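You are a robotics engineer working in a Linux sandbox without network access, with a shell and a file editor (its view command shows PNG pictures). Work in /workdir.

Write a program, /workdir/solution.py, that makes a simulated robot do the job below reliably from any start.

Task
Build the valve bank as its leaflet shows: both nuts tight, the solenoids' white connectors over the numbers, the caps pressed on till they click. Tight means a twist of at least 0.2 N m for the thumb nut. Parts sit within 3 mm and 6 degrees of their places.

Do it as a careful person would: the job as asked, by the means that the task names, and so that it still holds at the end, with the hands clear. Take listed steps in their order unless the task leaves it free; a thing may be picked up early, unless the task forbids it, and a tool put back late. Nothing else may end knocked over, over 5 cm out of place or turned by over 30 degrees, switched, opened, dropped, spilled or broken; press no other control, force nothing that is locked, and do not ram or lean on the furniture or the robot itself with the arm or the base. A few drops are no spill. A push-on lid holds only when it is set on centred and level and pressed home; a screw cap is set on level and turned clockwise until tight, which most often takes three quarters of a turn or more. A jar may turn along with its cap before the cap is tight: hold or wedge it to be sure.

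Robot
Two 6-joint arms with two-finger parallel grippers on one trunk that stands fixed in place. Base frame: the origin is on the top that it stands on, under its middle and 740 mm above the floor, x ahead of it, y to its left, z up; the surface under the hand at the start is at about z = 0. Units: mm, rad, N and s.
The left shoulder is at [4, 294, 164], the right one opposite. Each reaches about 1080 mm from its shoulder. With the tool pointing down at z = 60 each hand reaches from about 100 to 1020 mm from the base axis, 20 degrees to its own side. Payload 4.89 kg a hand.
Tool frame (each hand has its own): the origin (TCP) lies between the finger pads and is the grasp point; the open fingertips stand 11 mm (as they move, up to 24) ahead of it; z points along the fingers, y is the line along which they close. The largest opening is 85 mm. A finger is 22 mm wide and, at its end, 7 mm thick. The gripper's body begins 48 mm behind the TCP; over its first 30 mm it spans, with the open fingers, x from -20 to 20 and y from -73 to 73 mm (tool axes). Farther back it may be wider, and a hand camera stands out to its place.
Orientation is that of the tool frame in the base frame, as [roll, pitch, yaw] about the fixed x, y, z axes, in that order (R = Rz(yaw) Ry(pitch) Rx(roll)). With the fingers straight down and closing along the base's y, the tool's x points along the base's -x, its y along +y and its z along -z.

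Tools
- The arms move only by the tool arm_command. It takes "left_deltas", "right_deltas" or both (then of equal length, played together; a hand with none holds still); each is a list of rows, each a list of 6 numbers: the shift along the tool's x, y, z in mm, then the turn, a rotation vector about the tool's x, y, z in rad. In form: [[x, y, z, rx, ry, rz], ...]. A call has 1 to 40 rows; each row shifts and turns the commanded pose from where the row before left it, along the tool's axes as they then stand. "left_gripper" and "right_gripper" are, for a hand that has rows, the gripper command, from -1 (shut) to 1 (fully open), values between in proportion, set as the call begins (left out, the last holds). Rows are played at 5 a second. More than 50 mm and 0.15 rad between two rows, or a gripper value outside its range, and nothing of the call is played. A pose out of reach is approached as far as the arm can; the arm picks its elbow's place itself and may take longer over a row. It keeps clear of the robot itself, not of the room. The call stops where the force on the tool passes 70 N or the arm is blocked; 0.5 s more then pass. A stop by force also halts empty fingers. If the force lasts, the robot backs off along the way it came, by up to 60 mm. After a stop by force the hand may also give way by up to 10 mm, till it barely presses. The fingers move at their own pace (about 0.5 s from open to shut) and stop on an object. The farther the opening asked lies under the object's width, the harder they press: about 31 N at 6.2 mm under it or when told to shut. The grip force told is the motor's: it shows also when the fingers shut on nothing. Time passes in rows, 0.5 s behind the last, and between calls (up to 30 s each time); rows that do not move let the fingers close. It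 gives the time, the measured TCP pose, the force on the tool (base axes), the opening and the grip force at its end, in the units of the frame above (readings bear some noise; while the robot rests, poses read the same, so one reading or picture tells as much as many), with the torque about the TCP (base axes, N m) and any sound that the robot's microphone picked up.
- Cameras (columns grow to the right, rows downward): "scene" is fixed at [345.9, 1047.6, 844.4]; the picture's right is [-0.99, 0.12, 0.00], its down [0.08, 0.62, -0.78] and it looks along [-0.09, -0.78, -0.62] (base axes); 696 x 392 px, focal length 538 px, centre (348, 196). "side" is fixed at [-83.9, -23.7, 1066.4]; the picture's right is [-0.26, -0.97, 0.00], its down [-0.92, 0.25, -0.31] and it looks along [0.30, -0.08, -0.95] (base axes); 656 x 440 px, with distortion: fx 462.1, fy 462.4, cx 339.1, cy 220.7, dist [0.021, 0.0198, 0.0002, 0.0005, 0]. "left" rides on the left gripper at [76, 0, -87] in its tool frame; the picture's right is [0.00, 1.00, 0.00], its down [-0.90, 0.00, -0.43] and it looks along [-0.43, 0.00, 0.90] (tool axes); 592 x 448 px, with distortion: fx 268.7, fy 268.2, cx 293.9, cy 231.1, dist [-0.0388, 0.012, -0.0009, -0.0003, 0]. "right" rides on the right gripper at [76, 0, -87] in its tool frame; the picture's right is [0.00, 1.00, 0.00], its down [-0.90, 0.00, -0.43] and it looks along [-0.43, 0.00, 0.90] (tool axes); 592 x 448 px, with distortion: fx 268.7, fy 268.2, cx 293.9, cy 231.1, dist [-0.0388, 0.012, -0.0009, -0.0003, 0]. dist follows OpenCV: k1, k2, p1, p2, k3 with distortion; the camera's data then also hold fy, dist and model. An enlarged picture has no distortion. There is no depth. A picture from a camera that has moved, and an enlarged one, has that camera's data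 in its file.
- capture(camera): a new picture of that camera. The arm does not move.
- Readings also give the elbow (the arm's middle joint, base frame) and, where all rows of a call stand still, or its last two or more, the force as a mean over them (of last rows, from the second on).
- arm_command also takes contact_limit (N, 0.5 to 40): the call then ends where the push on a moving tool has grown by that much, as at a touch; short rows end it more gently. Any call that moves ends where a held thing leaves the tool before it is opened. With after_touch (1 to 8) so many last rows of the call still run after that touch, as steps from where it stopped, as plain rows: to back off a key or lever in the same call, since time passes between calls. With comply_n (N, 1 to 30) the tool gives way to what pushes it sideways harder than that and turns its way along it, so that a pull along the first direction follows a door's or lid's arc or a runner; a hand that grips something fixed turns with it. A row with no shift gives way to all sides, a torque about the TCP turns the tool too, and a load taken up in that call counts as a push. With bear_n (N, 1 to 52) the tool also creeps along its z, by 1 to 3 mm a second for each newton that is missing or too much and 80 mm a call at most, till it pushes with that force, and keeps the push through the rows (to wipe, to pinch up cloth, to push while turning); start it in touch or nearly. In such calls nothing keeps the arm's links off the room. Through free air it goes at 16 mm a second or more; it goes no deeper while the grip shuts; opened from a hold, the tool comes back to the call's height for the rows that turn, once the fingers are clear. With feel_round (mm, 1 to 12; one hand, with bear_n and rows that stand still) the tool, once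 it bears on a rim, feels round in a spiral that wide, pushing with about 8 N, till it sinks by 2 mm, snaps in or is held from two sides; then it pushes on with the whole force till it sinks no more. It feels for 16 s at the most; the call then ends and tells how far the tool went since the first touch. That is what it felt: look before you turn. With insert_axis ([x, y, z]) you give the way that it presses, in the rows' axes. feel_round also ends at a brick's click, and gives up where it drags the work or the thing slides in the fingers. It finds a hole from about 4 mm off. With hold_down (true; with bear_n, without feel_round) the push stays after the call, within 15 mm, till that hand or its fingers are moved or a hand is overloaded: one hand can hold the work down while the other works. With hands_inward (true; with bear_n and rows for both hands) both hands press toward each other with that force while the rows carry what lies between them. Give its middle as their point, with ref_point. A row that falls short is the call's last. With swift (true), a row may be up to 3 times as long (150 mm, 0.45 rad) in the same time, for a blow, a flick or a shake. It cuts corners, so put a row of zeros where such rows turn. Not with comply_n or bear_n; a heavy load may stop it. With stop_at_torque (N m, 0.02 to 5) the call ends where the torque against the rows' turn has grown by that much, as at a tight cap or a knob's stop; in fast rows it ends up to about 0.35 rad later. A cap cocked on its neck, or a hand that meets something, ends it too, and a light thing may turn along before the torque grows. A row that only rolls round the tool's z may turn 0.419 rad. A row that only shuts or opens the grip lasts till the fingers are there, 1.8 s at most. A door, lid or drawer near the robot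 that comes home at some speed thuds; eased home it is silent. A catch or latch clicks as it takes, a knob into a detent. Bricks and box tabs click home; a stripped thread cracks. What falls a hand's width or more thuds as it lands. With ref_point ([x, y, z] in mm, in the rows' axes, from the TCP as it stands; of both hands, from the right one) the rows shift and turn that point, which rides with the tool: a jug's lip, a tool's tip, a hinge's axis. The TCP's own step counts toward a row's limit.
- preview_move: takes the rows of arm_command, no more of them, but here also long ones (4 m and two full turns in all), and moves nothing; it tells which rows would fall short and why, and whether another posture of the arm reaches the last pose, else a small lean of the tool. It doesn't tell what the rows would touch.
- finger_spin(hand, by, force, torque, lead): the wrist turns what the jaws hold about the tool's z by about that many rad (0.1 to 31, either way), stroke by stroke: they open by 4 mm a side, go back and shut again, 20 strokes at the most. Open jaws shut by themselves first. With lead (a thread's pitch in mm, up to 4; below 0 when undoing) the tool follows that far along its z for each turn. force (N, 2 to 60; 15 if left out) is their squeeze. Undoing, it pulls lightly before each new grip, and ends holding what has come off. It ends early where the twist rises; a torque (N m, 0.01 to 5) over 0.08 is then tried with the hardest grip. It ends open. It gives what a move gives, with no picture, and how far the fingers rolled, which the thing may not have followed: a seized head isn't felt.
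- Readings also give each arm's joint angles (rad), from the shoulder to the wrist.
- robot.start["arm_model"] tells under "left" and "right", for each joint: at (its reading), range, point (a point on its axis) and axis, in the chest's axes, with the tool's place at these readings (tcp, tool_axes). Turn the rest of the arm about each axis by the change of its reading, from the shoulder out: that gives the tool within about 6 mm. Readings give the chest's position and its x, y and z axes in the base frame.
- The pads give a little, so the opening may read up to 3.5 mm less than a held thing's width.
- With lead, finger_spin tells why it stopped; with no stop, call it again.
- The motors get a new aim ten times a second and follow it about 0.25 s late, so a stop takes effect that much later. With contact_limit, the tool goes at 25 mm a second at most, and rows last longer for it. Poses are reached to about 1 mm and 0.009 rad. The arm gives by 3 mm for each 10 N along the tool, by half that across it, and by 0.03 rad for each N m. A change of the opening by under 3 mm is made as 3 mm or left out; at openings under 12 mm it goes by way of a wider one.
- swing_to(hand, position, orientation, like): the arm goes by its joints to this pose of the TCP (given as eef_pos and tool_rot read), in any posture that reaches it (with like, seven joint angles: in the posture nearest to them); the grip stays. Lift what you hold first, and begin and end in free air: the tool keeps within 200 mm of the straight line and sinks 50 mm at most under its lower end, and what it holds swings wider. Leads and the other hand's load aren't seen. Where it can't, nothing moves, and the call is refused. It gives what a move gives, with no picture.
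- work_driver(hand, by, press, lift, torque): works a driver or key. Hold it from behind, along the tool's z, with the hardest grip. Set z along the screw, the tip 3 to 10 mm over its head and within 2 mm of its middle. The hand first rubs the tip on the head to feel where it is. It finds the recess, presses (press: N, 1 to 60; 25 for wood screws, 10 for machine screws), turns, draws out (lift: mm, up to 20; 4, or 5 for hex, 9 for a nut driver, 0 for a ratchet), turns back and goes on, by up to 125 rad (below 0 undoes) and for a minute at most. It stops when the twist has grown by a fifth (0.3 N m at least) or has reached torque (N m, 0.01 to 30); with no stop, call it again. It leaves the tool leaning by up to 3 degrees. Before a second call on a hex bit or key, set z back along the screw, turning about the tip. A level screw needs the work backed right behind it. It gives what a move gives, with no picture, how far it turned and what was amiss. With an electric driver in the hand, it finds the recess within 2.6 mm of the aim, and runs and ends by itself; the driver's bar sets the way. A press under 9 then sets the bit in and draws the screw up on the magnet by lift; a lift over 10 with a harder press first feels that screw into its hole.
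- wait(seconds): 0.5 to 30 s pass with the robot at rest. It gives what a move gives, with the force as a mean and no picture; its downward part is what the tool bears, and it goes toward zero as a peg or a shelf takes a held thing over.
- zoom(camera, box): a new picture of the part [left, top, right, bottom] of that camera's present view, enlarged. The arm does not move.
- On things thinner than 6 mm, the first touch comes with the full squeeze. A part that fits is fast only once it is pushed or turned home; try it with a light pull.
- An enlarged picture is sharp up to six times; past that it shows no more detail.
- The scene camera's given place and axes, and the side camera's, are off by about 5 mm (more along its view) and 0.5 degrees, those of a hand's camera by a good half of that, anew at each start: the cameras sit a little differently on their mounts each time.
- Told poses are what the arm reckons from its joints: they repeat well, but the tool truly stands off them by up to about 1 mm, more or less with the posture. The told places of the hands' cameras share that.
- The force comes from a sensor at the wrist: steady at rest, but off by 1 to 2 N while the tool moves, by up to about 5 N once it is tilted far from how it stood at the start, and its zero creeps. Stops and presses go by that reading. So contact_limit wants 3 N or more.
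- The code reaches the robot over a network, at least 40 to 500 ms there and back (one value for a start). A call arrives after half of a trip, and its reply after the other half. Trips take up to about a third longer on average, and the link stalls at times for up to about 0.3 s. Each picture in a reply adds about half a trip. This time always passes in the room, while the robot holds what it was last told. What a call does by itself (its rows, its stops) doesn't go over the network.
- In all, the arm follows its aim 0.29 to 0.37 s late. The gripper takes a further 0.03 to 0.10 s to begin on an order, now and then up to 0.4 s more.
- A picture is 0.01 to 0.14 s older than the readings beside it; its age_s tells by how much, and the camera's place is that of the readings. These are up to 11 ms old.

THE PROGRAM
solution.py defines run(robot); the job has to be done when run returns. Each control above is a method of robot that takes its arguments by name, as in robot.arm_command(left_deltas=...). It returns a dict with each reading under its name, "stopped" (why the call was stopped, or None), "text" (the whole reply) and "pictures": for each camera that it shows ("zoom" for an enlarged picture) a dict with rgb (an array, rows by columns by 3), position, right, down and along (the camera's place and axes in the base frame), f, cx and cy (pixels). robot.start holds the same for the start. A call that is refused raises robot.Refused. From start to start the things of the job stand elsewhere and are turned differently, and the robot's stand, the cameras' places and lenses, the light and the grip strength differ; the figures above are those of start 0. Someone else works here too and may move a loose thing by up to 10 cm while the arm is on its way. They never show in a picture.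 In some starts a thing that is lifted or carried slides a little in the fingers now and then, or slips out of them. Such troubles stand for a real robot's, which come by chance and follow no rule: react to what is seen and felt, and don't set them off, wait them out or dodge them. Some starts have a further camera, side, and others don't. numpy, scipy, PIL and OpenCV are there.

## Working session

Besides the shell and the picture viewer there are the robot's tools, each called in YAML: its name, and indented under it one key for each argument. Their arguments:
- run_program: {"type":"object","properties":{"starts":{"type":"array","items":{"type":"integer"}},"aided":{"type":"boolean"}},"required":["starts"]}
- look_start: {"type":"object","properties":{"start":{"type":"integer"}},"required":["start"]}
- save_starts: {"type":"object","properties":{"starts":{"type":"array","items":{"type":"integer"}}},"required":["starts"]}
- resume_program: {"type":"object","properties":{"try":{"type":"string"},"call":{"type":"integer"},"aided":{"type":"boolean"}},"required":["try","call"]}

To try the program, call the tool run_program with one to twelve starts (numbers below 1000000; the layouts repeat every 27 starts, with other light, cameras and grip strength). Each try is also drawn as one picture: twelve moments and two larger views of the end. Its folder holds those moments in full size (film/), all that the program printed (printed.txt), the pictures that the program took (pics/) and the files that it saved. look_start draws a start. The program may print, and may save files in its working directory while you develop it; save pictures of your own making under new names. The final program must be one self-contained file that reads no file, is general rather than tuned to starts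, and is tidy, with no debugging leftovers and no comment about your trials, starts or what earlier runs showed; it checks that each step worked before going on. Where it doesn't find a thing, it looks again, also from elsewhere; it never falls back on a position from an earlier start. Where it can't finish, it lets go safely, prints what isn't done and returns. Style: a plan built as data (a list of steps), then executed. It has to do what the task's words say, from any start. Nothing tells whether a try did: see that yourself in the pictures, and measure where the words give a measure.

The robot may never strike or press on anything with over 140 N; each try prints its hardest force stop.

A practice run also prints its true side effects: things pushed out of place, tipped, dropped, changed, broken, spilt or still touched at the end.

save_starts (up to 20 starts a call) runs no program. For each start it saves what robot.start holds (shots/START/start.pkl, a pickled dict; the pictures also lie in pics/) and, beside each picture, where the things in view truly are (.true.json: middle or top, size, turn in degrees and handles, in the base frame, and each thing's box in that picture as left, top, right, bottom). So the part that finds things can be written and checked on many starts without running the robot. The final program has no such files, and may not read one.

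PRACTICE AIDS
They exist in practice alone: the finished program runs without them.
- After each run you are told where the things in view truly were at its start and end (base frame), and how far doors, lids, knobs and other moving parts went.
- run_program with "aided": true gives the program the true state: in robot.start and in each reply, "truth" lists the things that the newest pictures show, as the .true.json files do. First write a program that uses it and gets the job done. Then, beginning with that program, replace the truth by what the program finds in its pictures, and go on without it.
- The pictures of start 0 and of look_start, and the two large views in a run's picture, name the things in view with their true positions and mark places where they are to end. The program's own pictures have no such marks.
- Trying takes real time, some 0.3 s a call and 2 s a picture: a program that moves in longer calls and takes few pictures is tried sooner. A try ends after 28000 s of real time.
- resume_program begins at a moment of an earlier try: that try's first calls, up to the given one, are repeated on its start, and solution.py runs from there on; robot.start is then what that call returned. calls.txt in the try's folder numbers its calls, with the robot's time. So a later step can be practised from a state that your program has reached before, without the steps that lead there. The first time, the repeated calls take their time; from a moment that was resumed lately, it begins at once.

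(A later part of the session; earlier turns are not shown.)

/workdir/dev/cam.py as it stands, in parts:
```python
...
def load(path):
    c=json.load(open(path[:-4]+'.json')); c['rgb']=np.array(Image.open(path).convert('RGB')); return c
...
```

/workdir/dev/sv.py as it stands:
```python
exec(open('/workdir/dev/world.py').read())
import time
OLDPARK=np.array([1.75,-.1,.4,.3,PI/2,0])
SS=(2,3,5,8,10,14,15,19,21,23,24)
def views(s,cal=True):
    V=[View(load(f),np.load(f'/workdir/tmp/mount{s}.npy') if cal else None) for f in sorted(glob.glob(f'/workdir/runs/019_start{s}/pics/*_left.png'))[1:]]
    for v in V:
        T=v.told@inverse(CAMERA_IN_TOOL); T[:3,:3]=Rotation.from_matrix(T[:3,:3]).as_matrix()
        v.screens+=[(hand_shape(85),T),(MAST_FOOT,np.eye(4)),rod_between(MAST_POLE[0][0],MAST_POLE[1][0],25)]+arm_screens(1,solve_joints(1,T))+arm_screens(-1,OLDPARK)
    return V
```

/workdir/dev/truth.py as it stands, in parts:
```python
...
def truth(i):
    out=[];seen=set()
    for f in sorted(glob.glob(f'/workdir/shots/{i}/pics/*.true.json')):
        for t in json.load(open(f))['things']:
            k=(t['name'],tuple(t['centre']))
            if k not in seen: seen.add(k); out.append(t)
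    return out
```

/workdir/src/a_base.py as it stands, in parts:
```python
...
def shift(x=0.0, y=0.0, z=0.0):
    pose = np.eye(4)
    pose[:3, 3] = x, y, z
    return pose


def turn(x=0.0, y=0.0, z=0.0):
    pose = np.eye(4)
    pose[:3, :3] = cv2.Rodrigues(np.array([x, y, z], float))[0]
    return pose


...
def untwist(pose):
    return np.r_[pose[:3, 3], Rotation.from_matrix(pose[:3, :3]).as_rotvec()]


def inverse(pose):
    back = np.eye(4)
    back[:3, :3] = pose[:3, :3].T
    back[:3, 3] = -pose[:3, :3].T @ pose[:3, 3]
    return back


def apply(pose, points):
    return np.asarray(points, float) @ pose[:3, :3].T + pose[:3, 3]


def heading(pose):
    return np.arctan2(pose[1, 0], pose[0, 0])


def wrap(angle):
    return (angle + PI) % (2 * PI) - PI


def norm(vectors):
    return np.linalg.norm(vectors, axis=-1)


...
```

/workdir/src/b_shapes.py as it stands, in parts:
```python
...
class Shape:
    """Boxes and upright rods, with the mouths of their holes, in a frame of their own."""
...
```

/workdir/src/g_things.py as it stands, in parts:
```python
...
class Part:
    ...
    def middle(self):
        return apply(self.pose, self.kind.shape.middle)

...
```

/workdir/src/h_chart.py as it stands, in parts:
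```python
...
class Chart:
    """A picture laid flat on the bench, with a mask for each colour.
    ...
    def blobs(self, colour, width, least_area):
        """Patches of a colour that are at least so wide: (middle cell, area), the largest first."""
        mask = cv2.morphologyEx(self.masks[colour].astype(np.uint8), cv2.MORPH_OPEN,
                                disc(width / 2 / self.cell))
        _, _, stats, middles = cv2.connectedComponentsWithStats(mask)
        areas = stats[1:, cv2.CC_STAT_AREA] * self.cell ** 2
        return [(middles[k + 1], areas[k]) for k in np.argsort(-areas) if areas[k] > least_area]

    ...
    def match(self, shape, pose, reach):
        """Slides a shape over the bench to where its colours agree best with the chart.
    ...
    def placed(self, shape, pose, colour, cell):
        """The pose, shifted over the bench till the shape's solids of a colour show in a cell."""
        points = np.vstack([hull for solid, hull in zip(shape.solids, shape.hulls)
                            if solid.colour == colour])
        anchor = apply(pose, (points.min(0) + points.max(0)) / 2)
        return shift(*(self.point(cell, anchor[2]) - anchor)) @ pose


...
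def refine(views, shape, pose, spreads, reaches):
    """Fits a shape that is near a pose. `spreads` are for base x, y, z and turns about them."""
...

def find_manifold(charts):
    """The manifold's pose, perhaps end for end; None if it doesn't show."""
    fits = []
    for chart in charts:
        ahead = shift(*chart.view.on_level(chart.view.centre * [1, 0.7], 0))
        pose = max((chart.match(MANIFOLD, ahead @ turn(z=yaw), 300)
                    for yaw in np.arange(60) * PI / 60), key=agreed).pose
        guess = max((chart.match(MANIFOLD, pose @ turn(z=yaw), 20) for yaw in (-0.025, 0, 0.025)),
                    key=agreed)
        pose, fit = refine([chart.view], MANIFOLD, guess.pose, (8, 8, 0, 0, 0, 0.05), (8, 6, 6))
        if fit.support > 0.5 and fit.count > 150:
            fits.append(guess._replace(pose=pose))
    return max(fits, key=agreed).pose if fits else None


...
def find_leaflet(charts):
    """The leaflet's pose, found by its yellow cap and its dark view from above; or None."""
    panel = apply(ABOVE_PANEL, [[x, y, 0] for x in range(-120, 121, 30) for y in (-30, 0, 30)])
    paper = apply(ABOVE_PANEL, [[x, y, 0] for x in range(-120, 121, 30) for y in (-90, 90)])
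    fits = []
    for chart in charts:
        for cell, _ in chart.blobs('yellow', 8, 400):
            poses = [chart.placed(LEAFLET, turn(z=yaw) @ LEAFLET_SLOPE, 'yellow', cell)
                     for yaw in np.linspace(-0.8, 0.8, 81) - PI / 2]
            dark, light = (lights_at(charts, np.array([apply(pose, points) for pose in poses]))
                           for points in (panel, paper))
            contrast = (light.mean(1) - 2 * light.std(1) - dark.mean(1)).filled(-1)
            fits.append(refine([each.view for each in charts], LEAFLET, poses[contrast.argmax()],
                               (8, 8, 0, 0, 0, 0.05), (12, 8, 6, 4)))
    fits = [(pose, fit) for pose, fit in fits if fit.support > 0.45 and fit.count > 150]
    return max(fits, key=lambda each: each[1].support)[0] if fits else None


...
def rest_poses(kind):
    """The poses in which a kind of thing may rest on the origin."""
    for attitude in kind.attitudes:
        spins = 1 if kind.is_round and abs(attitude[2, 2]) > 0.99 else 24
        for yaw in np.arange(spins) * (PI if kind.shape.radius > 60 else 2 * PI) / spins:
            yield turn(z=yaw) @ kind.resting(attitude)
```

```bash
cd /workdir; python3 - <<'E'
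p='/workdir/src/h_chart.py'; s=open(p).read()
s=s.replace('''        pose, fit = refine([chart.view], MANIFOLD, guess.pose, (8, 8, 0, 0, 0, 0.05), (8, 6, 6))
        if fit.support > 0.5 and fit.count > 150:
            fits.append(guess._replace(pose=pose))
    return max(fits, key=agreed).pose if fits else None
''','''        fits.append(refine([chart.view], MANIFOLD, guess.pose, (8, 8, 0, 0, 0, 0.05), (8, 6, 4)))
    return best_supported(fits)
''')
s=s.replace('''    fits = [(pose, fit) for pose, fit in fits if fit.support > 0.45 and fit.count > 150]
    return max(fits, key=lambda each: each[1].support)[0] if fits else None
''','''    return best_supported(fits)
''')
s=s.replace('''def find_manifold(''','''def best_supported(fits):
    """Of fits of a large shape, the pose that the pictures bear out best; None if none will do."""
    fits = [(fit.support, pose) for pose, fit in fits if fit.support > 0.5 and fit.count > 150]
    return max(fits, key=lambda each: each[0])[1] if fits else None


def find_manifold(''')
s+='''

def identify(chart, kinds, cell, area, level):
    """The parts that might explain a patch of colour, the likeliest first."""
    guesses = []
    for kind in kinds:
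        for pose in rest_poses(kind):
            pose = chart.placed(kind.shape, shift(z=level) @ pose, kind.colour, cell)
            guesses.append((chart.match(kind.shape, pose, 6 + kind.shape.radius / 3), kind))
    guesses.sort(key=lambda each: -each[0].agreed)
    tried, parts = [], []
    for guess, kind in guesses:
        points = apply(guess.pose, kind.shape.corners)
        if guess.agreed < 0.5 * guesses[0][0].agreed or len(tried) == 10:
            break
        if any(kind is other and is_alike(kind, guess.pose, pose) for other, pose in tried):
            continue
        tried.append((kind, guess.pose))
        pose, fit = refine([chart.view], kind.shape, guess.pose, (3, 3, 0, 0, 0, 0.15), (3, 2, 1.5, 1))
        guess = chart.match(kind.shape, pose, 0)
        part = Part(kind, pose, guess.agreed / area + fit.support)
        part.info = (guess.agreed / area, guess.agreed / guess.area, fit.support, fit.count)
        parts.append(part)
    return sorted(parts, key=lambda part: -part.merit)


def is_alike(kind, one, other):
    """Whether two poses of a thing differ by less than a fit can take up."""
    between = inverse(one) @ other
    if kind.is_round:
        return between[2, 2] > 0.96 or (kind is not CARTRIDGE and between[2, 2] > 0.85)
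    return norm(untwist(between)[3:]) < 0.6
'''
open(p,'w').write(s)
E
cat >> dev/sv.py <<'E'
def fixed_screens(s):
    M=np.load(f'/workdir/tmp/M{s}.npy'); Lt=[t for t in truth(s) if 'leaflet' in t['name']][0]
    L=shift(*Lt['centre'][:2],0)@turn(z=np.radians(Lt['yaw']))@shift(y=-97.5)@LEAFLET_SLOPE
    fx=M[0,3]+215
    return [(MANIFOLD,M),(FITTINGS,M),(LEAFLET_STAND,L),(Shape([box(260,2400,0,135,'any')]),shift(fx+130))],np.array([[-45,M[1,3]-591],[fx,700]])
C0={'brass':(200,120,0),'yellow':(255,255,0),'red':(255,0,0),'green':(0,180,0),'black':(0,0,0),'blue':(0,0,255),'tan':(255,0,255)}
def show(c):
    im=np.clip(c.light*150+40,0,255).astype(np.uint8)[...,None].repeat(3,2)
    im[c.blind]=im[c.blind]*[.6,.9,.9]
    for k,m in c.masks.items(): im[m]=C0[k]
    return im
NAMES={'cartridge':'cartridge','nut':'thumb nut','cap':'cap','bar':'clamp bar','red':'red solenoid','black':'black solenoid','green':'green solenoid'}
def true_parts(s):
    out=[]
    for t in truth(s)+(truth(s+27) if s+27<40 else []):
        n={'valve cartridge':'cartridge','solenoid cap':'cap','cartridge rack':'rack'}.get(t['name'],t['name'])
        if n in [k.name for k in KINDS] and not any(o[0]==n and norm(o[1]-t['centre'])<3 for o in out): out.append((n,np.array(t['centre']),t['yaw'],t['tilt']))
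    return out
E
cat > tmp/p4.py <<'E'
exec(open('/workdir/dev/sv.py').read())
import pickle
R=[];t0=time.time()
for s in SS:
    sc,bench=fixed_screens(s); T=true_parts(s)
    for k,v in enumerate(views(s)):
        v.screens+=sc; c=Chart(v,bench)
        for colour in ('blue','tan','brass','yellow','red','green','black'):
            kinds=[x for x in KINDS if x.colour==colour]
            for cell,area in c.blobs(colour,6,120):
                P=identify(c,kinds,cell,area,14 if colour=='blue' else 0)
                if not P: continue
                p=P[0]; n,ctr,yaw,tilt=min(T,key=lambda t:norm(t[1][:2]-p.middle[:2])); d=norm(ctr[:2]-p.middle[:2])
                ti=np.degrees(np.arccos(p.pose[2,2].clip(-1,1))); dy=np.degrees(wrap(heading(p.pose)-np.radians(yaw))) if 'sol' in n else 0
                ok=n==p.kind.name and d<6 and abs(ti-tilt)<5 and abs(dy)<10
                R.append((s,k,ok,d,p.info,p.kind.name))
                if not ok: print(s,k,p.kind.name,p.middle[:2].round(),round(ti),round(area),np.round(p.info,2),'| true',n if d<40 else '-',round(d),round(dy),tilt,'|',[(q.kind.name[:4],round(np.degrees(np.arccos(q.pose[2,2].clip(-1,1)))),round(float(q.merit),2)) for q in P[:3]])
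print(len(R),sum(r[2] for r in R),time.time()-t0)
for k in KINDS:
    x=np.array([(r[3],*r[4]) for r in R if r[2] and r[5]==k.name])
    if len(x): print(k.name,len(x),np.percentile(x,[2,50,98],axis=0).T.round(2).tolist())
E
python3 tmp/p4.py > tmp/o.txt; wc -l tmp/o.txt; grep -v 'true -' tmp/o.txt | cut -c1-170 | head -150
```

```text
334 tmp/o.txt
2 0 thumb nut [ 405. -263.] 49 803 [ 0.91  0.88  0.83 88.  ] | true thumb nut 2 0 0 | [('thum', 49, 1.74), ('thum', 180, 1.52), ('thum', 49, 1.49)]
2 0 cap [ 174. -216.] 90 585 [ 0.82  0.96  0.89 84.  ] | true cap 3 0 0 | [('cap', 90, 1.71), ('cap', 90, 1.71), ('cap', 90, 1.66)]
2 0 cap [  61. -162.] 90 534 [ 0.86  0.97  0.82 83.  ] | true cap 2 0 0 | [('cap', 90, 1.68), ('cap', 0, 1.59), ('cap', 90, 1.53)]
2 1 thumb nut [ 406. -262.] 49 672 [  0.86   0.77   0.78 109.  ] | true thumb nut 2 0 0 | [('thum', 49, 1.64), ('thum', 0, 1.63), ('thum', 49, 1.56)]
2 1 thumb nut [403. 198.] 90 629 [  0.73   0.74   0.66 116.  ] | true cartridge 2 0 0 | [('thum', 90, 1.38), ('thum', 49, 1.35), ('thum', 49, 1.34)]
2 1 cap [ 173. -218.] 90 451 [ 0.81  0.94  0.93 84.  ] | true cap 2 0 0 | [('cap', 90, 1.74), ('cap', 90, 1.73), ('cap', 0, 1.54)]
2 1 cap [  62. -163.] 90 414 [ 0.81  0.87  0.89 84.  ] | true cap 1 0 0 | [('cap', 90, 1.7), ('cap', 90, 1.66), ('cap', 90, 1.62)]
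2 2 clamp bar [230. 302.] 0 3130 [  0.12   0.04   0.54 175.  ] | true clamp bar 35 0 0 | [('clam', 0, 0.66)]
2 2 thumb nut [407. 204.] 49 916 [  0.69   0.85   0.74 132.  ] | true cartridge 7 0 0 | [('thum', 49, 1.43), ('cart', 101, 1.39), ('thum', 90, 1.37)]
2 2 thumb nut [ 404. -266.] 49 607 [  0.86   0.77   0.74 108.  ] | true thumb nut 3 0 0 | [('thum', 49, 1.6), ('thum', 49, 1.54), ('thum', 90, 1.53)]
2 2 thumb nut [ 197. -455.] 49 600 [  0.89   0.79   0.76 106.  ] | true thumb nut 1 0 0 | [('thum', 49, 1.66), ('thum', 49, 1.59), ('thum', 180, 1.49)]
2 2 cap [ 379. -345.] 90 447 [ 0.87  0.91  0.89 83.  ] | true cap 3 0 0 | [('cap', 90, 1.76), ('cap', 90, 1.67), ('cap', 0, 1.61)]
2 2 cap [ 173. -220.] 90 349 [ 0.88  0.79  0.76 84.  ] | true cap 2 0 0 | [('cap', 90, 1.64), ('cap', 90, 1.62), ('cap', 90, 1.58)]
2 3 thumb nut [ 407. -266.] 90 724 [  0.92   0.86   0.83 104.  ] | true thumb nut 2 0 0 | [('thum', 90, 1.75), ('thum', 0, 1.73), ('thum', 49, 1.72)]
2 3 cap [ 381. -343.] 180 601 [ 0.94  0.94  0.69 83.  ] | true cap 1 0 0 | [('cap', 180, 1.63), ('cap', 0, 1.62), ('cap', 90, 1.59)]
2 4 thumb nut [ 406. -265.] 49 800 [ 0.92  0.89  0.77 92.  ] | true thumb nut 1 0 0 | [('thum', 49, 1.7), ('thum', 0, 1.69), ('thum', 90, 1.62)]
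2 4 cap [ 175. -217.] 90 575 [ 0.78  0.98  0.87 84.  ] | true cap 3 0 0 | [('cap', 90, 1.65), ('cap', 90, 1.6), ('cap', 0, 1.6)]
3 0 thumb nut [ 388. -124.] 90 710 [  0.75   0.75   0.49 113.  ] | true cartridge 1 0 0 | [('thum', 90, 1.24), ('thum', 180, 1.22), ('thum', 0, 1.22)]
3 0 thumb nut [390. 194.] 49 663 [  0.84   0.89   0.61 114.  ] | true cartridge 2 0 0 | [('thum', 49, 1.45), ('thum', 49, 1.43), ('thum', 0, 1.43)]
3 0 thumb nut [388.  77.] 0 540 [ 0.66  0.47  0.67 95.  ] | true cartridge 4 0 0 | [('thum', 0, 1.34), ('thum', 90, 1.28), ('thum', 49, 1.22)]
3 0 thumb nut [  98. -269.] 180 373 [ 0.69  0.29  0.85 39.  ] | true thumb nut 7 0 0 | [('thum', 180, 1.53), ('thum', 0, 1.49), ('thum', 49, 1.49)]
3 0 cap [163. -28.] 90 456 [ 0.83  0.93  0.9  59.  ] | true cap 2 0 0 | [('cap', 90, 1.73), ('cap', 90, 1.72), ('cap', 90, 1.65)]
3 1 thumb nut [395. 196.] 0 712 [ 0.78  0.7   0.75 95.  ] | true cartridge 5 0 0 | [('thum', 0, 1.52), ('thum', 49, 1.4), ('thum', 49, 1.39)]
3 1 thumb nut [ 271. -375.] 49 672 [ 0.86  0.75  0.79 94.  ] | true thumb nut 1 0 0 | [('thum', 49, 1.65), ('thum', 90, 1.57), ('thum', 90, 1.54)]
3 1 thumb nut [  97. -260.] 90 578 [  0.87   0.83   0.61 132.  ] | true thumb nut 2 0 0 | [('thum', 90, 1.48), ('thum', 49, 1.46), ('thum', 49, 1.44)]
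3 1 thumb nut [ 390. -124.] 0 517 [ 0.63  0.44  0.61 95.  ] | true cartridge 1 0 0 | [('thum', 0, 1.24), ('thum', 49, 1.2), ('thum', 180, 1.19)]
3 1 cap [ 374. -603.] 90 730 [ 0.82  1.    0.9  59.  ] | true cap 4 0 0 | [('cap', 90, 1.72), ('cap', 90, 1.7), ('cap', 90, 1.69)]
3 1 cap [ 349. -405.] 90 560 [ 0.81  0.95  0.98 84.  ] | true cap 3 0 0 | [('cap', 90, 1.78), ('cap', 90, 1.75), ('cap', 90, 1.71)]
3 2 thumb nut [394. 200.] 49 879 [  0.66   0.79   0.81 133.  ] | true cartridge 8 0 0 | [('thum', 49, 1.47), ('thum', 90, 1.34), ('thum', 0, 1.33)]
3 2 thumb nut [386.  83.] 49 705 [  0.72   0.81   0.56 159.  ] | true cartridge 4 0 0 | [('thum', 49, 1.28), ('thum', 90, 1.26), ('thum', 90, 1.24)]
3 2 thumb nut [ 389. -125.] 49 564 [  0.77   0.69   0.54 112.  ] | true cartridge 1 0 0 | [('thum', 49, 1.31), ('thum', 0, 1.28), ('thum', 90, 1.24)]
3 2 cap [ 374. -605.] 90 600 [ 0.76  0.98  0.95 61.  ] | true cap 2 0 0 | [('cap', 90, 1.71), ('cap', 90, 1.7), ('cap', 90, 1.51)]
3 2 cap [ 349. -406.] 90 477 [ 0.8   0.95  0.94 83.  ] | true cap 2 0 0 | [('cap', 90, 1.74), ('cap', 90, 1.7), ('cap', 0, 1.68)]
3 2 cap [163. -31.] 90 391 [ 0.82  0.76  0.84 83.  ] | true cap 2 0 0 | [('cap', 90, 1.67), ('cap', 90, 1.66), ('cap', 0, 1.65)]
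3 2 green solenoid [ 319. -278.] 90 1277 [  0.6    0.43   0.76 168.  ] | true green solenoid 10 -92 0 | [('gree', 90, 1.37), ('gree', 0, 1.34), ('gree', 90, 1.29)]
3 3 cartridge [406. 212.] 101 866 [  0.69   0.39   0.7  186.  ] | true cartridge 25 0 0 | [('cart', 101, 1.39), ('thum', 0, 1.28), ('thum', 180, 1.19)]
3 3 thumb nut [ 272. -376.] 49 737 [ 0.92  0.87  0.81 94.  ] | true thumb nut 2 0 0 | [('thum', 49, 1.73), ('thum', 90, 1.61), ('thum', 49, 1.57)]
3 3 cap [ 350. -405.] 90 623 [ 0.78  0.98  0.8  84.  ] | true cap 4 0 0 | [('cap', 90, 1.58), ('cap', 0, 1.57), ('cap', 90, 1.53)]
3 4 thumb nut [ 272. -373.] 49 931 [ 0.95  0.91  0.88 93.  ] | true thumb nut 1 0 0 | [('thum', 49, 1.83), ('thum', 0, 1.72), ('thum', 90, 1.59)]
3 4 thumb nut [  98. -261.] 49 787 [ 0.92  0.86  0.73 62.  ] | true thumb nut 1 0 0 | [('thum', 49, 1.65), ('thum', 0, 1.6), ('thum', 90, 1.55)]
3 4 cap [165. -28.] 90 412 [ 0.84  0.9   0.65 84.  ] | true cap 2 0 0 | [('cap', 90, 1.5), ('cap', 0, 1.45), ('cap', 90, 1.43)]
3 5 thumb nut [  98. -263.] 49 807 [ 0.94  0.92  0.76 91.  ] | true thumb nut 1 0 0 | [('thum', 49, 1.7), ('thum', 0, 1.61), ('thum', 49, 1.52)]
3 6 cartridge [409. 217.] 80 1172 [  0.81   0.45   0.67 193.  ] | true cartridge 30 0 0 | [('cart', 80, 1.49), ('cart', 101, 1.45), ('thum', 49, 1.4)]
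3 6 black solenoid [ 159. -166.] 90 1447 [  0.9    0.77   0.83 133.  ] | true black solenoid 12 92 0 | [('blac', 90, 1.74), ('blac', 90, 1.74), ('blac', 90, 1.63)]
5 0 thumb nut [296. -29.] 0 608 [ 0.75  0.6   0.66 95.  ] | true cartridge 6 0 0 | [('thum', 0, 1.41), ('thum', 49, 1.33), ('thum', 90, 1.31)]
5 0 thumb nut [361. 172.] 0 601 [ 0.76  0.64  0.65 94.  ] | true cartridge 2 0 0 | [('thum', 0, 1.41), ('thum', 90, 1.4), ('thum', 90, 1.36)]
5 0 cap [ 350. -352.] 90 711 [ 0.79  0.96  0.93 83.  ] | true cap 3 0 0 | [('cap', 90, 1.72), ('cap', 90, 1.65), ('cap', 90, 1.6)]
5 0 cap [349. -51.] 90 510 [ 0.81  0.93  0.93 83.  ] | true cap 2 0 0 | [('cap', 90, 1.73), ('cap', 0, 1.65), ('cap', 90, 1.59)]
5 1 thumb nut [ 277. -411.] 49 692 [  0.84   0.73   0.8  107.  ] | true thumb nut 2 0 0 | [('thum', 49, 1.65), ('thum', 49, 1.63), ('thum', 49, 1.57)]
5 1 thumb nut [ 220. -335.] 49 611 [ 0.84  0.71  0.79 95.  ] | true thumb nut 2 0 0 | [('thum', 49, 1.63), ('thum', 90, 1.54), ('thum', 90, 1.48)]
5 1 thumb nut [361. 174.] 0 608 [ 0.7   0.56  0.72 95.  ] | true cartridge 3 0 0 | [('thum', 0, 1.41), ('thum', 49, 1.33), ('thum', 49, 1.33)]
5 1 thumb nut [293. -27.] 49 450 [  0.57   0.39   0.71 106.  ] | true cartridge 3 0 0 | [('thum', 49, 1.28), ('thum', 0, 1.23), ('thum', 90, 1.21)]
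5 1 cap [ 348. -354.] 90 546 [ 0.83  0.92  0.89 83.  ] | true cap 3 0 0 | [('cap', 90, 1.72), ('cap', 90, 1.7), ('cap', 0, 1.64)]
5 1 cap [348. -53.] 90 414 [ 0.87  0.89  0.94 84.  ] | true cap 3 0 0 | [('cap', 90, 1.81), ('cap', 90, 1.75), ('cap', 0, 1.63)]
5 1 green solenoid [ 327. -196.] 0 1475 [  0.76   0.48   0.86 229.  ] | true green solenoid 12 178 0 | [('gree', 0, 1.63), ('gree', 0, 1.63), ('gree', 90, 1.55)]
5 2 clamp bar [161. 227.] 0 5881 [  0.79   0.47   0.68 242.  ] | true clamp bar 7 0 0 | [('clam', 0, 1.47)]
5 2 thumb nut [360. 178.] 49 819 [  0.68   0.83   0.75 134.  ] | true cartridge 5 0 0 | [('thum', 49, 1.42), ('thum', 90, 1.31), ('thum', 0, 1.28)]
5 2 thumb nut [294. -21.] 0 606 [ 0.71  0.57  0.76 95.  ] | true cartridge 3 0 0 | [('thum', 0, 1.47), ('thum', 49, 1.4), ('thum', 49, 1.35)]
5 2 thumb nut [ 273. -413.] 49 540 [  0.8    0.66   0.77 109.  ] | true thumb nut 4 0 0 | [('thum', 49, 1.57), ('thum', 49, 1.49), ('thum', 180, 1.46)]
5 2 cap [ 344. -493.] 90 463 [ 0.87  0.92  0.9  84.  ] | true cap 3 0 0 | [('cap', 90, 1.78), ('cap', 90, 1.71), ('cap', 90, 1.71)]
5 2 cap [ 349. -354.] 90 455 [ 0.82  0.94  0.97 69.  ] | true cap 3 0 0 | [('cap', 90, 1.79), ('cap', 90, 1.77), ('cap', 0, 1.7)]
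5 2 cap [347. -54.] 90 452 [ 0.85  0.85  0.85 84.  ] | true cap 4 0 0 | [('cap', 90, 1.69), ('cap', 90, 1.67), ('cap', 90, 1.63)]
5 3 thumb nut [ 221. -331.] 49 598 [ 0.89  0.7   0.7  89.  ] | true thumb nut 2 0 0 | [('thum', 49, 1.59), ('thum', 49, 1.59), ('thum', 90, 1.58)]
5 3 thumb nut [ 277. -412.] 90 555 [ 0.87  0.57  0.72 79.  ] | true thumb nut 1 0 0 | [('thum', 90, 1.59), ('thum', 49, 1.53), ('thum', 49, 1.5)]
5 3 cap [ 350. -352.] 90 576 [ 0.78  0.97  0.83 84.  ] | true cap 3 0 0 | [('cap', 90, 1.61), ('cap', 90, 1.58), ('cap', 0, 1.53)]
5 3 cap [348. -53.] 90 407 [ 0.83  0.84  0.85 84.  ] | true cap 2 0 0 | [('cap', 90, 1.68), ('cap', 90, 1.66), ('cap', 0, 1.63)]
5 4 thumb nut [ 276. -410.] 49 946 [ 0.9   0.81  0.85 94.  ] | true thumb nut 4 0 0 | [('thum', 49, 1.75), ('thum', 0, 1.63), ('thum', 49, 1.55)]
5 4 thumb nut [ 221. -331.] 49 850 [ 0.93  0.88  0.88 92.  ] | true thumb nut 2 0 0 | [('thum', 49, 1.81), ('thum', 0, 1.77), ('thum', 90, 1.58)]
5 4 green solenoid [ 325. -201.] 90 594 [  0.41   0.09   0.66 115.  ] | true green solenoid 6 177 0 | [('gree', 90, 1.07), ('gree', 90, 1.06), ('gree', 90, 1.02)]
5 5 thumb nut [ 220. -331.] 49 753 [ 0.87  0.71  0.9  93.  ] | true thumb nut 2 0 0 | [('thum', 49, 1.77), ('thum', 0, 1.6), ('thum', 49, 1.53)]
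5 6 cartridge [374. 197.] 80 1094 [  0.78   0.42   0.72 195.  ] | true cartridge 28 0 0 | [('cart', 80, 1.5), ('cart', 101, 1.39), ('cart', 0, 1.39)]
5 6 cap [348. -54.] 90 494 [ 0.81  0.96  0.73 84.  ] | true cap 3 0 0 | [('cap', 90, 1.54), ('cap', 0, 1.54), ('cap', 90, 1.54)]
8 0 thumb nut [ 259. -274.] 49 731 [ 0.91  0.82  0.8  94.  ] | true thumb nut 1 0 0 | [('thum', 49, 1.71), ('thum', 49, 1.57), ('thum', 90, 1.54)]
8 0 cap [163.  89.] 90 386 [ 0.85  0.88  0.87 84.  ] | true cap 2 0 0 | [('cap', 90, 1.72), ('cap', 90, 1.69), ('cap', 90, 1.68)]
8 0 cap [  91. -258.] 90 319 [ 0.78  0.5   0.95 60.  ] | true cap 4 0 0 | [('cap', 90, 1.73), ('cap', 0, 1.69), ('cap', 180, 1.66)]
8 0 green solenoid [ 396. -395.] 0 1893 [  0.77   0.44   0.75 103.  ] | true green solenoid 10 -89 0 | [('gree', 0, 1.52), ('gree', 0, 1.49), ('gree', 90, 1.41)]
8 1 thumb nut [ 255. -389.] 49 670 [ 0.83  0.71  0.83 94.  ] | true thumb nut 2 0 0 | [('thum', 49, 1.66), ('thum', 49, 1.58), ('thum', 90, 1.53)]
8 1 thumb nut [ 260. -273.] 49 595 [  0.84   0.71   0.79 107.  ] | true thumb nut 2 0 0 | [('thum', 49, 1.63), ('thum', 90, 1.47), ('thum', 90, 1.47)]
8 1 thumb nut [226. 143.] 49 498 [ 0.84  0.61  0.59 95.  ] | true cartridge 6 0 0 | [('thum', 49, 1.43), ('thum', 49, 1.34), ('cart', 101, 1.33)]
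8 1 cap [ 266. -478.] 90 629 [ 0.77  0.97  0.93 84.  ] | true cap 3 0 0 | [('cap', 90, 1.7), ('cap', 90, 1.69), ('cap', 90, 1.68)]
8 1 cap [  90. -261.] 90 427 [ 0.86  0.92  0.88 85.  ] | true cap 2 0 0 | [('cap', 90, 1.74), ('cap', 90, 1.73), ('cap', 90, 1.67)]
8 1 cap [163.  88.] 90 344 [ 0.79  0.78  0.88 85.  ] | true cap 2 0 0 | [('cap', 90, 1.68), ('cap', 90, 1.67), ('cap', 90, 1.4)]
8 1 green solenoid [ 402. -386.] 0 1984 [  0.69   0.46   0.67 202.  ] | true green solenoid 3 12 0 | [('gree', 0, 1.37), ('gree', 0, 1.34), ('gree', 0, 1.29)]
8 1 black solenoid [108.   0.] 90 1482 [  0.84   0.94   0.69 170.  ] | true black solenoid 8 92 0 | [('blac', 90, 1.53), ('blac', 90, 1.53), ('blac', 90, 1.52)]
8 2 clamp bar [226. 290.] 0 4386 [  0.53   0.23   0.67 207.  ] | true clamp bar 20 0 0 | [('clam', 0, 1.2)]
8 2 thumb nut [223. 152.] 0 775 [ 0.78  0.73  0.67 94.  ] | true cartridge 13 0 0 | [('thum', 0, 1.45), ('cart', 101, 1.41), ('thum', 180, 1.39)]
8 2 thumb nut [ 93. 147.] 0 745 [ 0.69  0.62  0.6  95.  ] | true cartridge 7 0 0 | [('thum', 0, 1.29), ('thum', 180, 1.18), ('thum', 90, 1.16)]
8 2 thumb nut [ 258. -273.] 90 524 [  0.81   0.76   0.68 132.  ] | true thumb nut 3 0 0 | [('thum', 90, 1.5), ('thum', 49, 1.49), ('thum', 49, 1.49)]
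8 2 cap [ 266. -479.] 90 502 [ 0.78  0.95  0.95 84.  ] | true cap 2 0 0 | [('cap', 90, 1.73), ('cap', 90, 1.7), ('cap', 0, 1.5)]
8 2 cap [161.  87.] 90 322 [ 0.72  0.51  0.8  84.  ] | true cap 3 0 0 | [('cap', 90, 1.52), ('cap', 90, 1.47), ('cap', 90, 1.36)]
8 2 red solenoid [ 128. -126.] 90 1400 [  0.82   0.68   0.77 168.  ] | true red solenoid 10 -3 0 | [('red ', 90, 1.59), ('red ', 90, 1.59), ('red ', 0, 1.58)]
8 2 black solenoid [108.  11.] 90 2040 [  0.77   0.72   0.61 198.  ] | true black solenoid 7 -111 0 | [('blac', 90, 1.38), ('blac', 90, 1.29), ('blac', 0, 1.25)]
8 3 clamp bar [226. 288.] 0 4194 [  0.53   0.22   0.56 205.  ] | true clamp bar 23 0 0 | [('clam', 0, 1.09)]
8 3 thumb nut [ 254. -388.] 49 744 [ 0.95  0.91  0.74 90.  ] | true thumb nut 1 0 0 | [('thum', 49, 1.7), ('thum', 90, 1.63), ('thum', 49, 1.59)]
8 3 thumb nut [ 260. -276.] 49 662 [ 0.89  0.81  0.68 94.  ] | true thumb nut 1 0 0 | [('thum', 49, 1.57), ('thum', 90, 1.54), ('thum', 49, 1.54)]
8 4 thumb nut [ 255. -385.] 49 907 [ 0.93  0.86  0.81 93.  ] | true thumb nut 2 0 0 | [('thum', 49, 1.74), ('thum', 0, 1.64), ('thum', 180, 1.54)]
8 4 thumb nut [ 260. -275.] 49 774 [ 0.95  0.92  0.78 92.  ] | true thumb nut 1 0 0 | [('thum', 49, 1.74), ('thum', 49, 1.62), ('thum', 49, 1.61)]
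8 4 cap [  91. -259.] 90 595 [ 0.85  0.96  0.9  83.  ] | true cap 3 0 0 | [('cap', 90, 1.75), ('cap', 90, 1.7), ('cap', 90, 1.68)]
8 4 black solenoid [114.   5.] 90 2085 [  0.89   0.85   0.72 179.  ] | true black solenoid 12 -89 0 | [('blac', 90, 1.61), ('blac', 90, 1.61), ('blac', 0, 1.5)]
8 6 cartridge [222. 146.] 0 748 [  0.72   0.29   0.81 142.  ] | true cartridge 7 0 0 | [('cart', 0, 1.53), ('thum', 0, 1.25), ('cart', 80, 1.25)]
8 6 cap [164.  86.] 90 303 [ 1.    0.79  0.7  84.  ] | true cap 2 0 0 | [('cap', 90, 1.7), ('cap', 90, 1.59), ('cap', 0, 1.47)]
10 0 thumb nut [ 350. -273.] 49 767 [ 0.92  0.87  0.8  94.  ] | true thumb nut 1 0 0 | [('thum', 49, 1.72), ('thum', 49, 1.56), ('thum', 90, 1.55)]
10 0 thumb nut [ 288. -341.] 49 763 [ 0.91  0.79  0.83 78.  ] | true thumb nut 1 0 0 | [('thum', 49, 1.74), ('thum', 90, 1.6), ('thum', 90, 1.56)]
10 0 thumb nut [403. 258.] 49 628 [  0.76   0.66   0.69 101.  ] | true cartridge 7 0 0 | [('thum', 49, 1.45), ('thum', 49, 1.38), ('thum', 90, 1.37)]
10 0 thumb nut [367. 175.] 180 559 [  0.67   0.53   0.61 139.  ] | true cartridge 5 0 0 | [('thum', 180, 1.28), ('thum', 0, 1.24), ('thum', 49, 1.23)]
10 0 cap [121.  -8.] 90 449 [ 0.8   0.91  0.89 83.  ] | true cap 1 0 0 | [('cap', 90, 1.69), ('cap', 0, 1.64), ('cap', 90, 1.59)]
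10 1 thumb nut [404. 266.] 49 752 [ 0.72  0.66  0.68 95.  ] | true cartridge 9 0 0 | [('thum', 49, 1.41), ('thum', 180, 1.4), ('thum', 49, 1.4)]
10 1 thumb nut [ 351. -274.] 49 628 [ 0.84  0.71  0.72 94.  ] | true thumb nut 2 0 0 | [('thum', 49, 1.57), ('thum', 49, 1.56), ('thum', 90, 1.54)]
10 1 thumb nut [364. 177.] 0 628 [ 0.7   0.58  0.71 95.  ] | true cartridge 2 0 0 | [('thum', 0, 1.41), ('thum', 49, 1.31), ('thum', 49, 1.31)]
10 1 thumb nut [ 289. -341.] 49 613 [  0.85   0.72   0.76 109.  ] | true thumb nut 2 0 0 | [('thum', 49, 1.61), ('thum', 49, 1.61), ('thum', 49, 1.58)]
10 1 cap [ 216. -192.] 90 405 [ 0.85  0.87  0.92 84.  ] | true cap 0 0 0 | [('cap', 90, 1.76), ('cap', 90, 1.71), ('cap', 90, 1.71)]
10 1 black solenoid [120. -75.] 90 1209 [  0.87   0.76   0.86 169.  ] | true black solenoid 5 178 0 | [('blac', 90, 1.73), ('blac', 90, 1.73), ('blac', 0, 1.7)]
10 2 clamp bar [240. 261.] 0 5775 [  0.77   0.44   0.68 236.  ] | true clamp bar 10 0 0 | [('clam', 0, 1.45)]
10 2 thumb nut [399. 268.] 49 920 [  0.75   0.89   0.84 132.  ] | true cartridge 8 0 0 | [('thum', 49, 1.59), ('thum', 90, 1.39), ('thum', 49, 1.39)]
10 2 thumb nut [364. 183.] 49 888 [  0.65   0.87   0.77 135.  ] | true cartridge 6 0 0 | [('thum', 49, 1.42), ('thum', 0, 1.26), ('thum', 90, 1.25)]
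10 2 thumb nut [ 289. -341.] 49 555 [  0.83   0.7    0.79 105.  ] | true thumb nut 1 0 0 | [('thum', 49, 1.62), ('thum', 49, 1.6), ('thum', 49, 1.53)]
10 2 cap [120.  -9.] 90 409 [ 0.81  0.65  0.9  59.  ] | true cap 3 0 0 | [('cap', 90, 1.71), ('cap', 90, 1.71), ('cap', 0, 1.69)]
10 2 cap [ 215. -193.] 90 369 [ 0.87  0.8   0.76 83.  ] | true cap 1 0 0 | [('cap', 90, 1.63), ('cap', 90, 1.62), ('cap', 90, 1.55)]
10 3 thumb nut [ 289. -345.] 49 708 [ 0.94  0.88  0.85 94.  ] | true thumb nut 3 0 0 | [('thum', 49, 1.79), ('thum', 49, 1.65), ('thum', 90, 1.57)]
10 3 thumb nut [ 351. -275.] 49 675 [ 0.91  0.83  0.87 94.  ] | true thumb nut 4 0 0 | [('thum', 49, 1.79), ('thum', 90, 1.66), ('thum', 49, 1.65)]
10 4 thumb nut [ 288. -341.] 49 891 [ 0.93  0.92  0.88 92.  ] | true thumb nut 1 0 0 | [('thum', 49, 1.81), ('thum', 0, 1.78), ('thum', 90, 1.6)]
10 4 green solenoid [ 250. -433.] 0 2884 [  0.82   0.62   0.64 176.  ] | true green solenoid 9 82 0 | [('gree', 0, 1.46), ('gree', 0, 1.46), ('gree', 90, 1.44)]
10 5 thumb nut [ 349. -271.] 49 546 [ 0.75  0.46  0.83 65.  ] | true thumb nut 1 0 0 | [('thum', 49, 1.58), ('thum', 0, 1.52), ('thum', 49, 1.4)]
14 0 thumb nut [   1. -112.] 49 594 [ 0.89  0.67  0.74 72.  ] | true thumb nut 3 0 0 | [('thum', 49, 1.62), ('thum', 49, 1.59), ('thum', 90, 1.53)]
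14 0 cap [ 338. -217.] 90 624 [ 0.81  0.97  0.9  84.  ] | true cap 4 0 0 | [('cap', 90, 1.71), ('cap', 0, 1.69), ('cap', 90, 1.68)]
14 0 cap [290.  37.] 90 455 [ 0.83  0.89  0.9  83.  ] | true cap 2 0 0 | [('cap', 90, 1.73), ('cap', 90, 1.68), ('cap', 0, 1.61)]
14 1 thumb nut [ 91. 284.] 0 571 [ 0.76  0.58  0.61 95.  ] | true cartridge 2 0 0 | [('thum', 0, 1.37), ('thum', 49, 1.28), ('thum', 49, 1.25)]
14 1 thumb nut [255. 162.] 0 515 [ 0.69  0.51  0.82 95.  ] | true cartridge 2 0 0 | [('thum', 0, 1.51), ('thum', 90, 1.37), ('thum', 49, 1.36)]
14 1 cap [ 310. -406.] 90 575 [ 0.79  0.98  0.99 81.  ] | true cap 3 0 0 | [('cap', 90, 1.78), ('cap', 90, 1.74), ('cap', 90, 1.61)]
14 1 cap [ 340. -217.] 90 511 [ 0.79  0.93  0.93 60.  ] | true cap 3 0 0 | [('cap', 90, 1.72), ('cap', 90, 1.68), ('cap', 90, 1.66)]
14 1 cap [291.  35.] 90 402 [ 0.85  0.82  0.82 84.  ] | true cap 1 0 0 | [('cap', 90, 1.67), ('cap', 90, 1.64), ('cap', 90, 1.6)]
14 2 thumb nut [256. 168.] 0 805 [ 0.71  0.67  0.66 98.  ] | true cartridge 8 0 0 | [('thum', 0, 1.38), ('thum', 90, 1.33), ('thum', 49, 1.32)]
14 2 thumb nut [347. 150.] 0 779 [ 0.7   0.63  0.67 99.  ] | true cartridge 8 0 0 | [('thum', 0, 1.37), ('thum', 49, 1.33), ('thum', 90, 1.26)]
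14 2 cap [290.  34.] 90 459 [ 0.84  0.91  0.92 85.  ] | true cap 2 0 0 | [('cap', 90, 1.76), ('cap', 90, 1.74), ('cap', 90, 1.73)]
14 2 cap [ 310. -407.] 90 440 [ 0.85  0.91  0.9  83.  ] | true cap 2 0 0 | [('cap', 90, 1.75), ('cap', 90, 1.68), ('cap', 90, 1.64)]
14 2 cap [ 339. -220.] 90 440 [ 0.83  0.87  0.88 84.  ] | true cap 2 0 0 | [('cap', 90, 1.71), ('cap', 90, 1.68), ('cap', 90, 1.68)]
14 3 thumb nut [346. 146.] 0 700 [ 0.69  0.62  0.58 95.  ] | true cartridge 4 0 0 | [('thum', 0, 1.27), ('thum', 49, 1.24), ('thum', 49, 1.21)]
14 3 thumb nut [ 214. -389.] 49 143 [ 0.29  0.05  1.   13.  ] | true thumb nut 1 0 0 | [('thum', 49, 1.29), ('thum', 49, 1.16), ('thum', 49, 1.12)]
14 3 cap [ 310. -408.] 90 620 [ 0.94  0.92  0.59 59.  ] | true cap 1 0 0 | [('cap', 90, 1.53), ('cap', 0, 1.52), ('cap', 90, 1.5)]
14 4 thumb nut [ 216. -387.] 49 296 [ 0.45  0.13  0.92 66.  ] | true thumb nut 3 0 0 | [('thum', 49, 1.37), ('thum', 0, 1.18), ('thum', 49, 1.15)]
14 5 green solenoid [ 247. -192.] 90 553 [  0.35   0.08   0.35 126.  ] | true green solenoid 9 63 0 | [('gree', 90, 0.7), ('gree', 90, 0.68), ('gree', 90, 0.67)]
14 6 cap [292.  34.] 90 455 [ 0.82  0.95  0.8  84.  ] | true cap 1 0 0 | [('cap', 90, 1.62), ('cap', 0, 1.61), ('cap', 90, 1.6)]
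14 6 black solenoid [47. 78.] 90 735 [  0.24   0.07   0.33 212.  ] | true black solenoid 5 -83 0 | [('blac', 90, 0.56), ('blac', 0, 0.54), ('blac', 0, 0.53)]
14 6 black solenoid [46. 80.] 90 216 [  0.7    0.07   0.26 202.  ] | true black solenoid 3 -55 0 | [('blac', 90, 0.96), ('blac', 90, 0.95), ('blac', 90, 0.94)]
15 0 thumb nut [ 344. -174.] 49 696 [ 0.87  0.75  0.76 94.  ] | true thumb nut 1 0 0 | [('thum', 49, 1.62), ('thum', 49, 1.6), ('thum', 90, 1.52)]
15 0 cap [ 273. -291.] 90 624 [ 0.83  0.96  0.93 84.  ] | true cap 3 0 0 | [('cap', 90, 1.76), ('cap', 90, 1.73), ('cap', 0, 1.51)]
15 0 cap [ 155. -171.] 90 548 [ 0.78  0.95  0.95 75.  ] | true cap 3 0 0 | [('cap', 90, 1.72), ('cap', 90, 1.72), ('cap', 0, 1.41)]
15 0 black solenoid [86. -1.] 90 1847 [  0.9    0.86   0.8  178.  ] | true black solenoid 13 -92 0 | [('blac', 90, 1.71), ('blac', 90, 1.7), ('blac', 0, 1.64)]
15 1 thumb nut [ 190. -358.] 49 632 [ 0.84  0.7   0.72 94.  ] | true thumb nut 2 0 0 | [('thum', 49, 1.56), ('thum', 49, 1.55), ('thum', 90, 1.52)]
15 1 thumb nut [ 342. -175.] 49 578 [  0.82   0.69   0.76 108.  ] | true thumb nut 1 0 0 | [('thum', 49, 1.58), ('thum', 90, 1.52), ('thum', 49, 1.52)]
```

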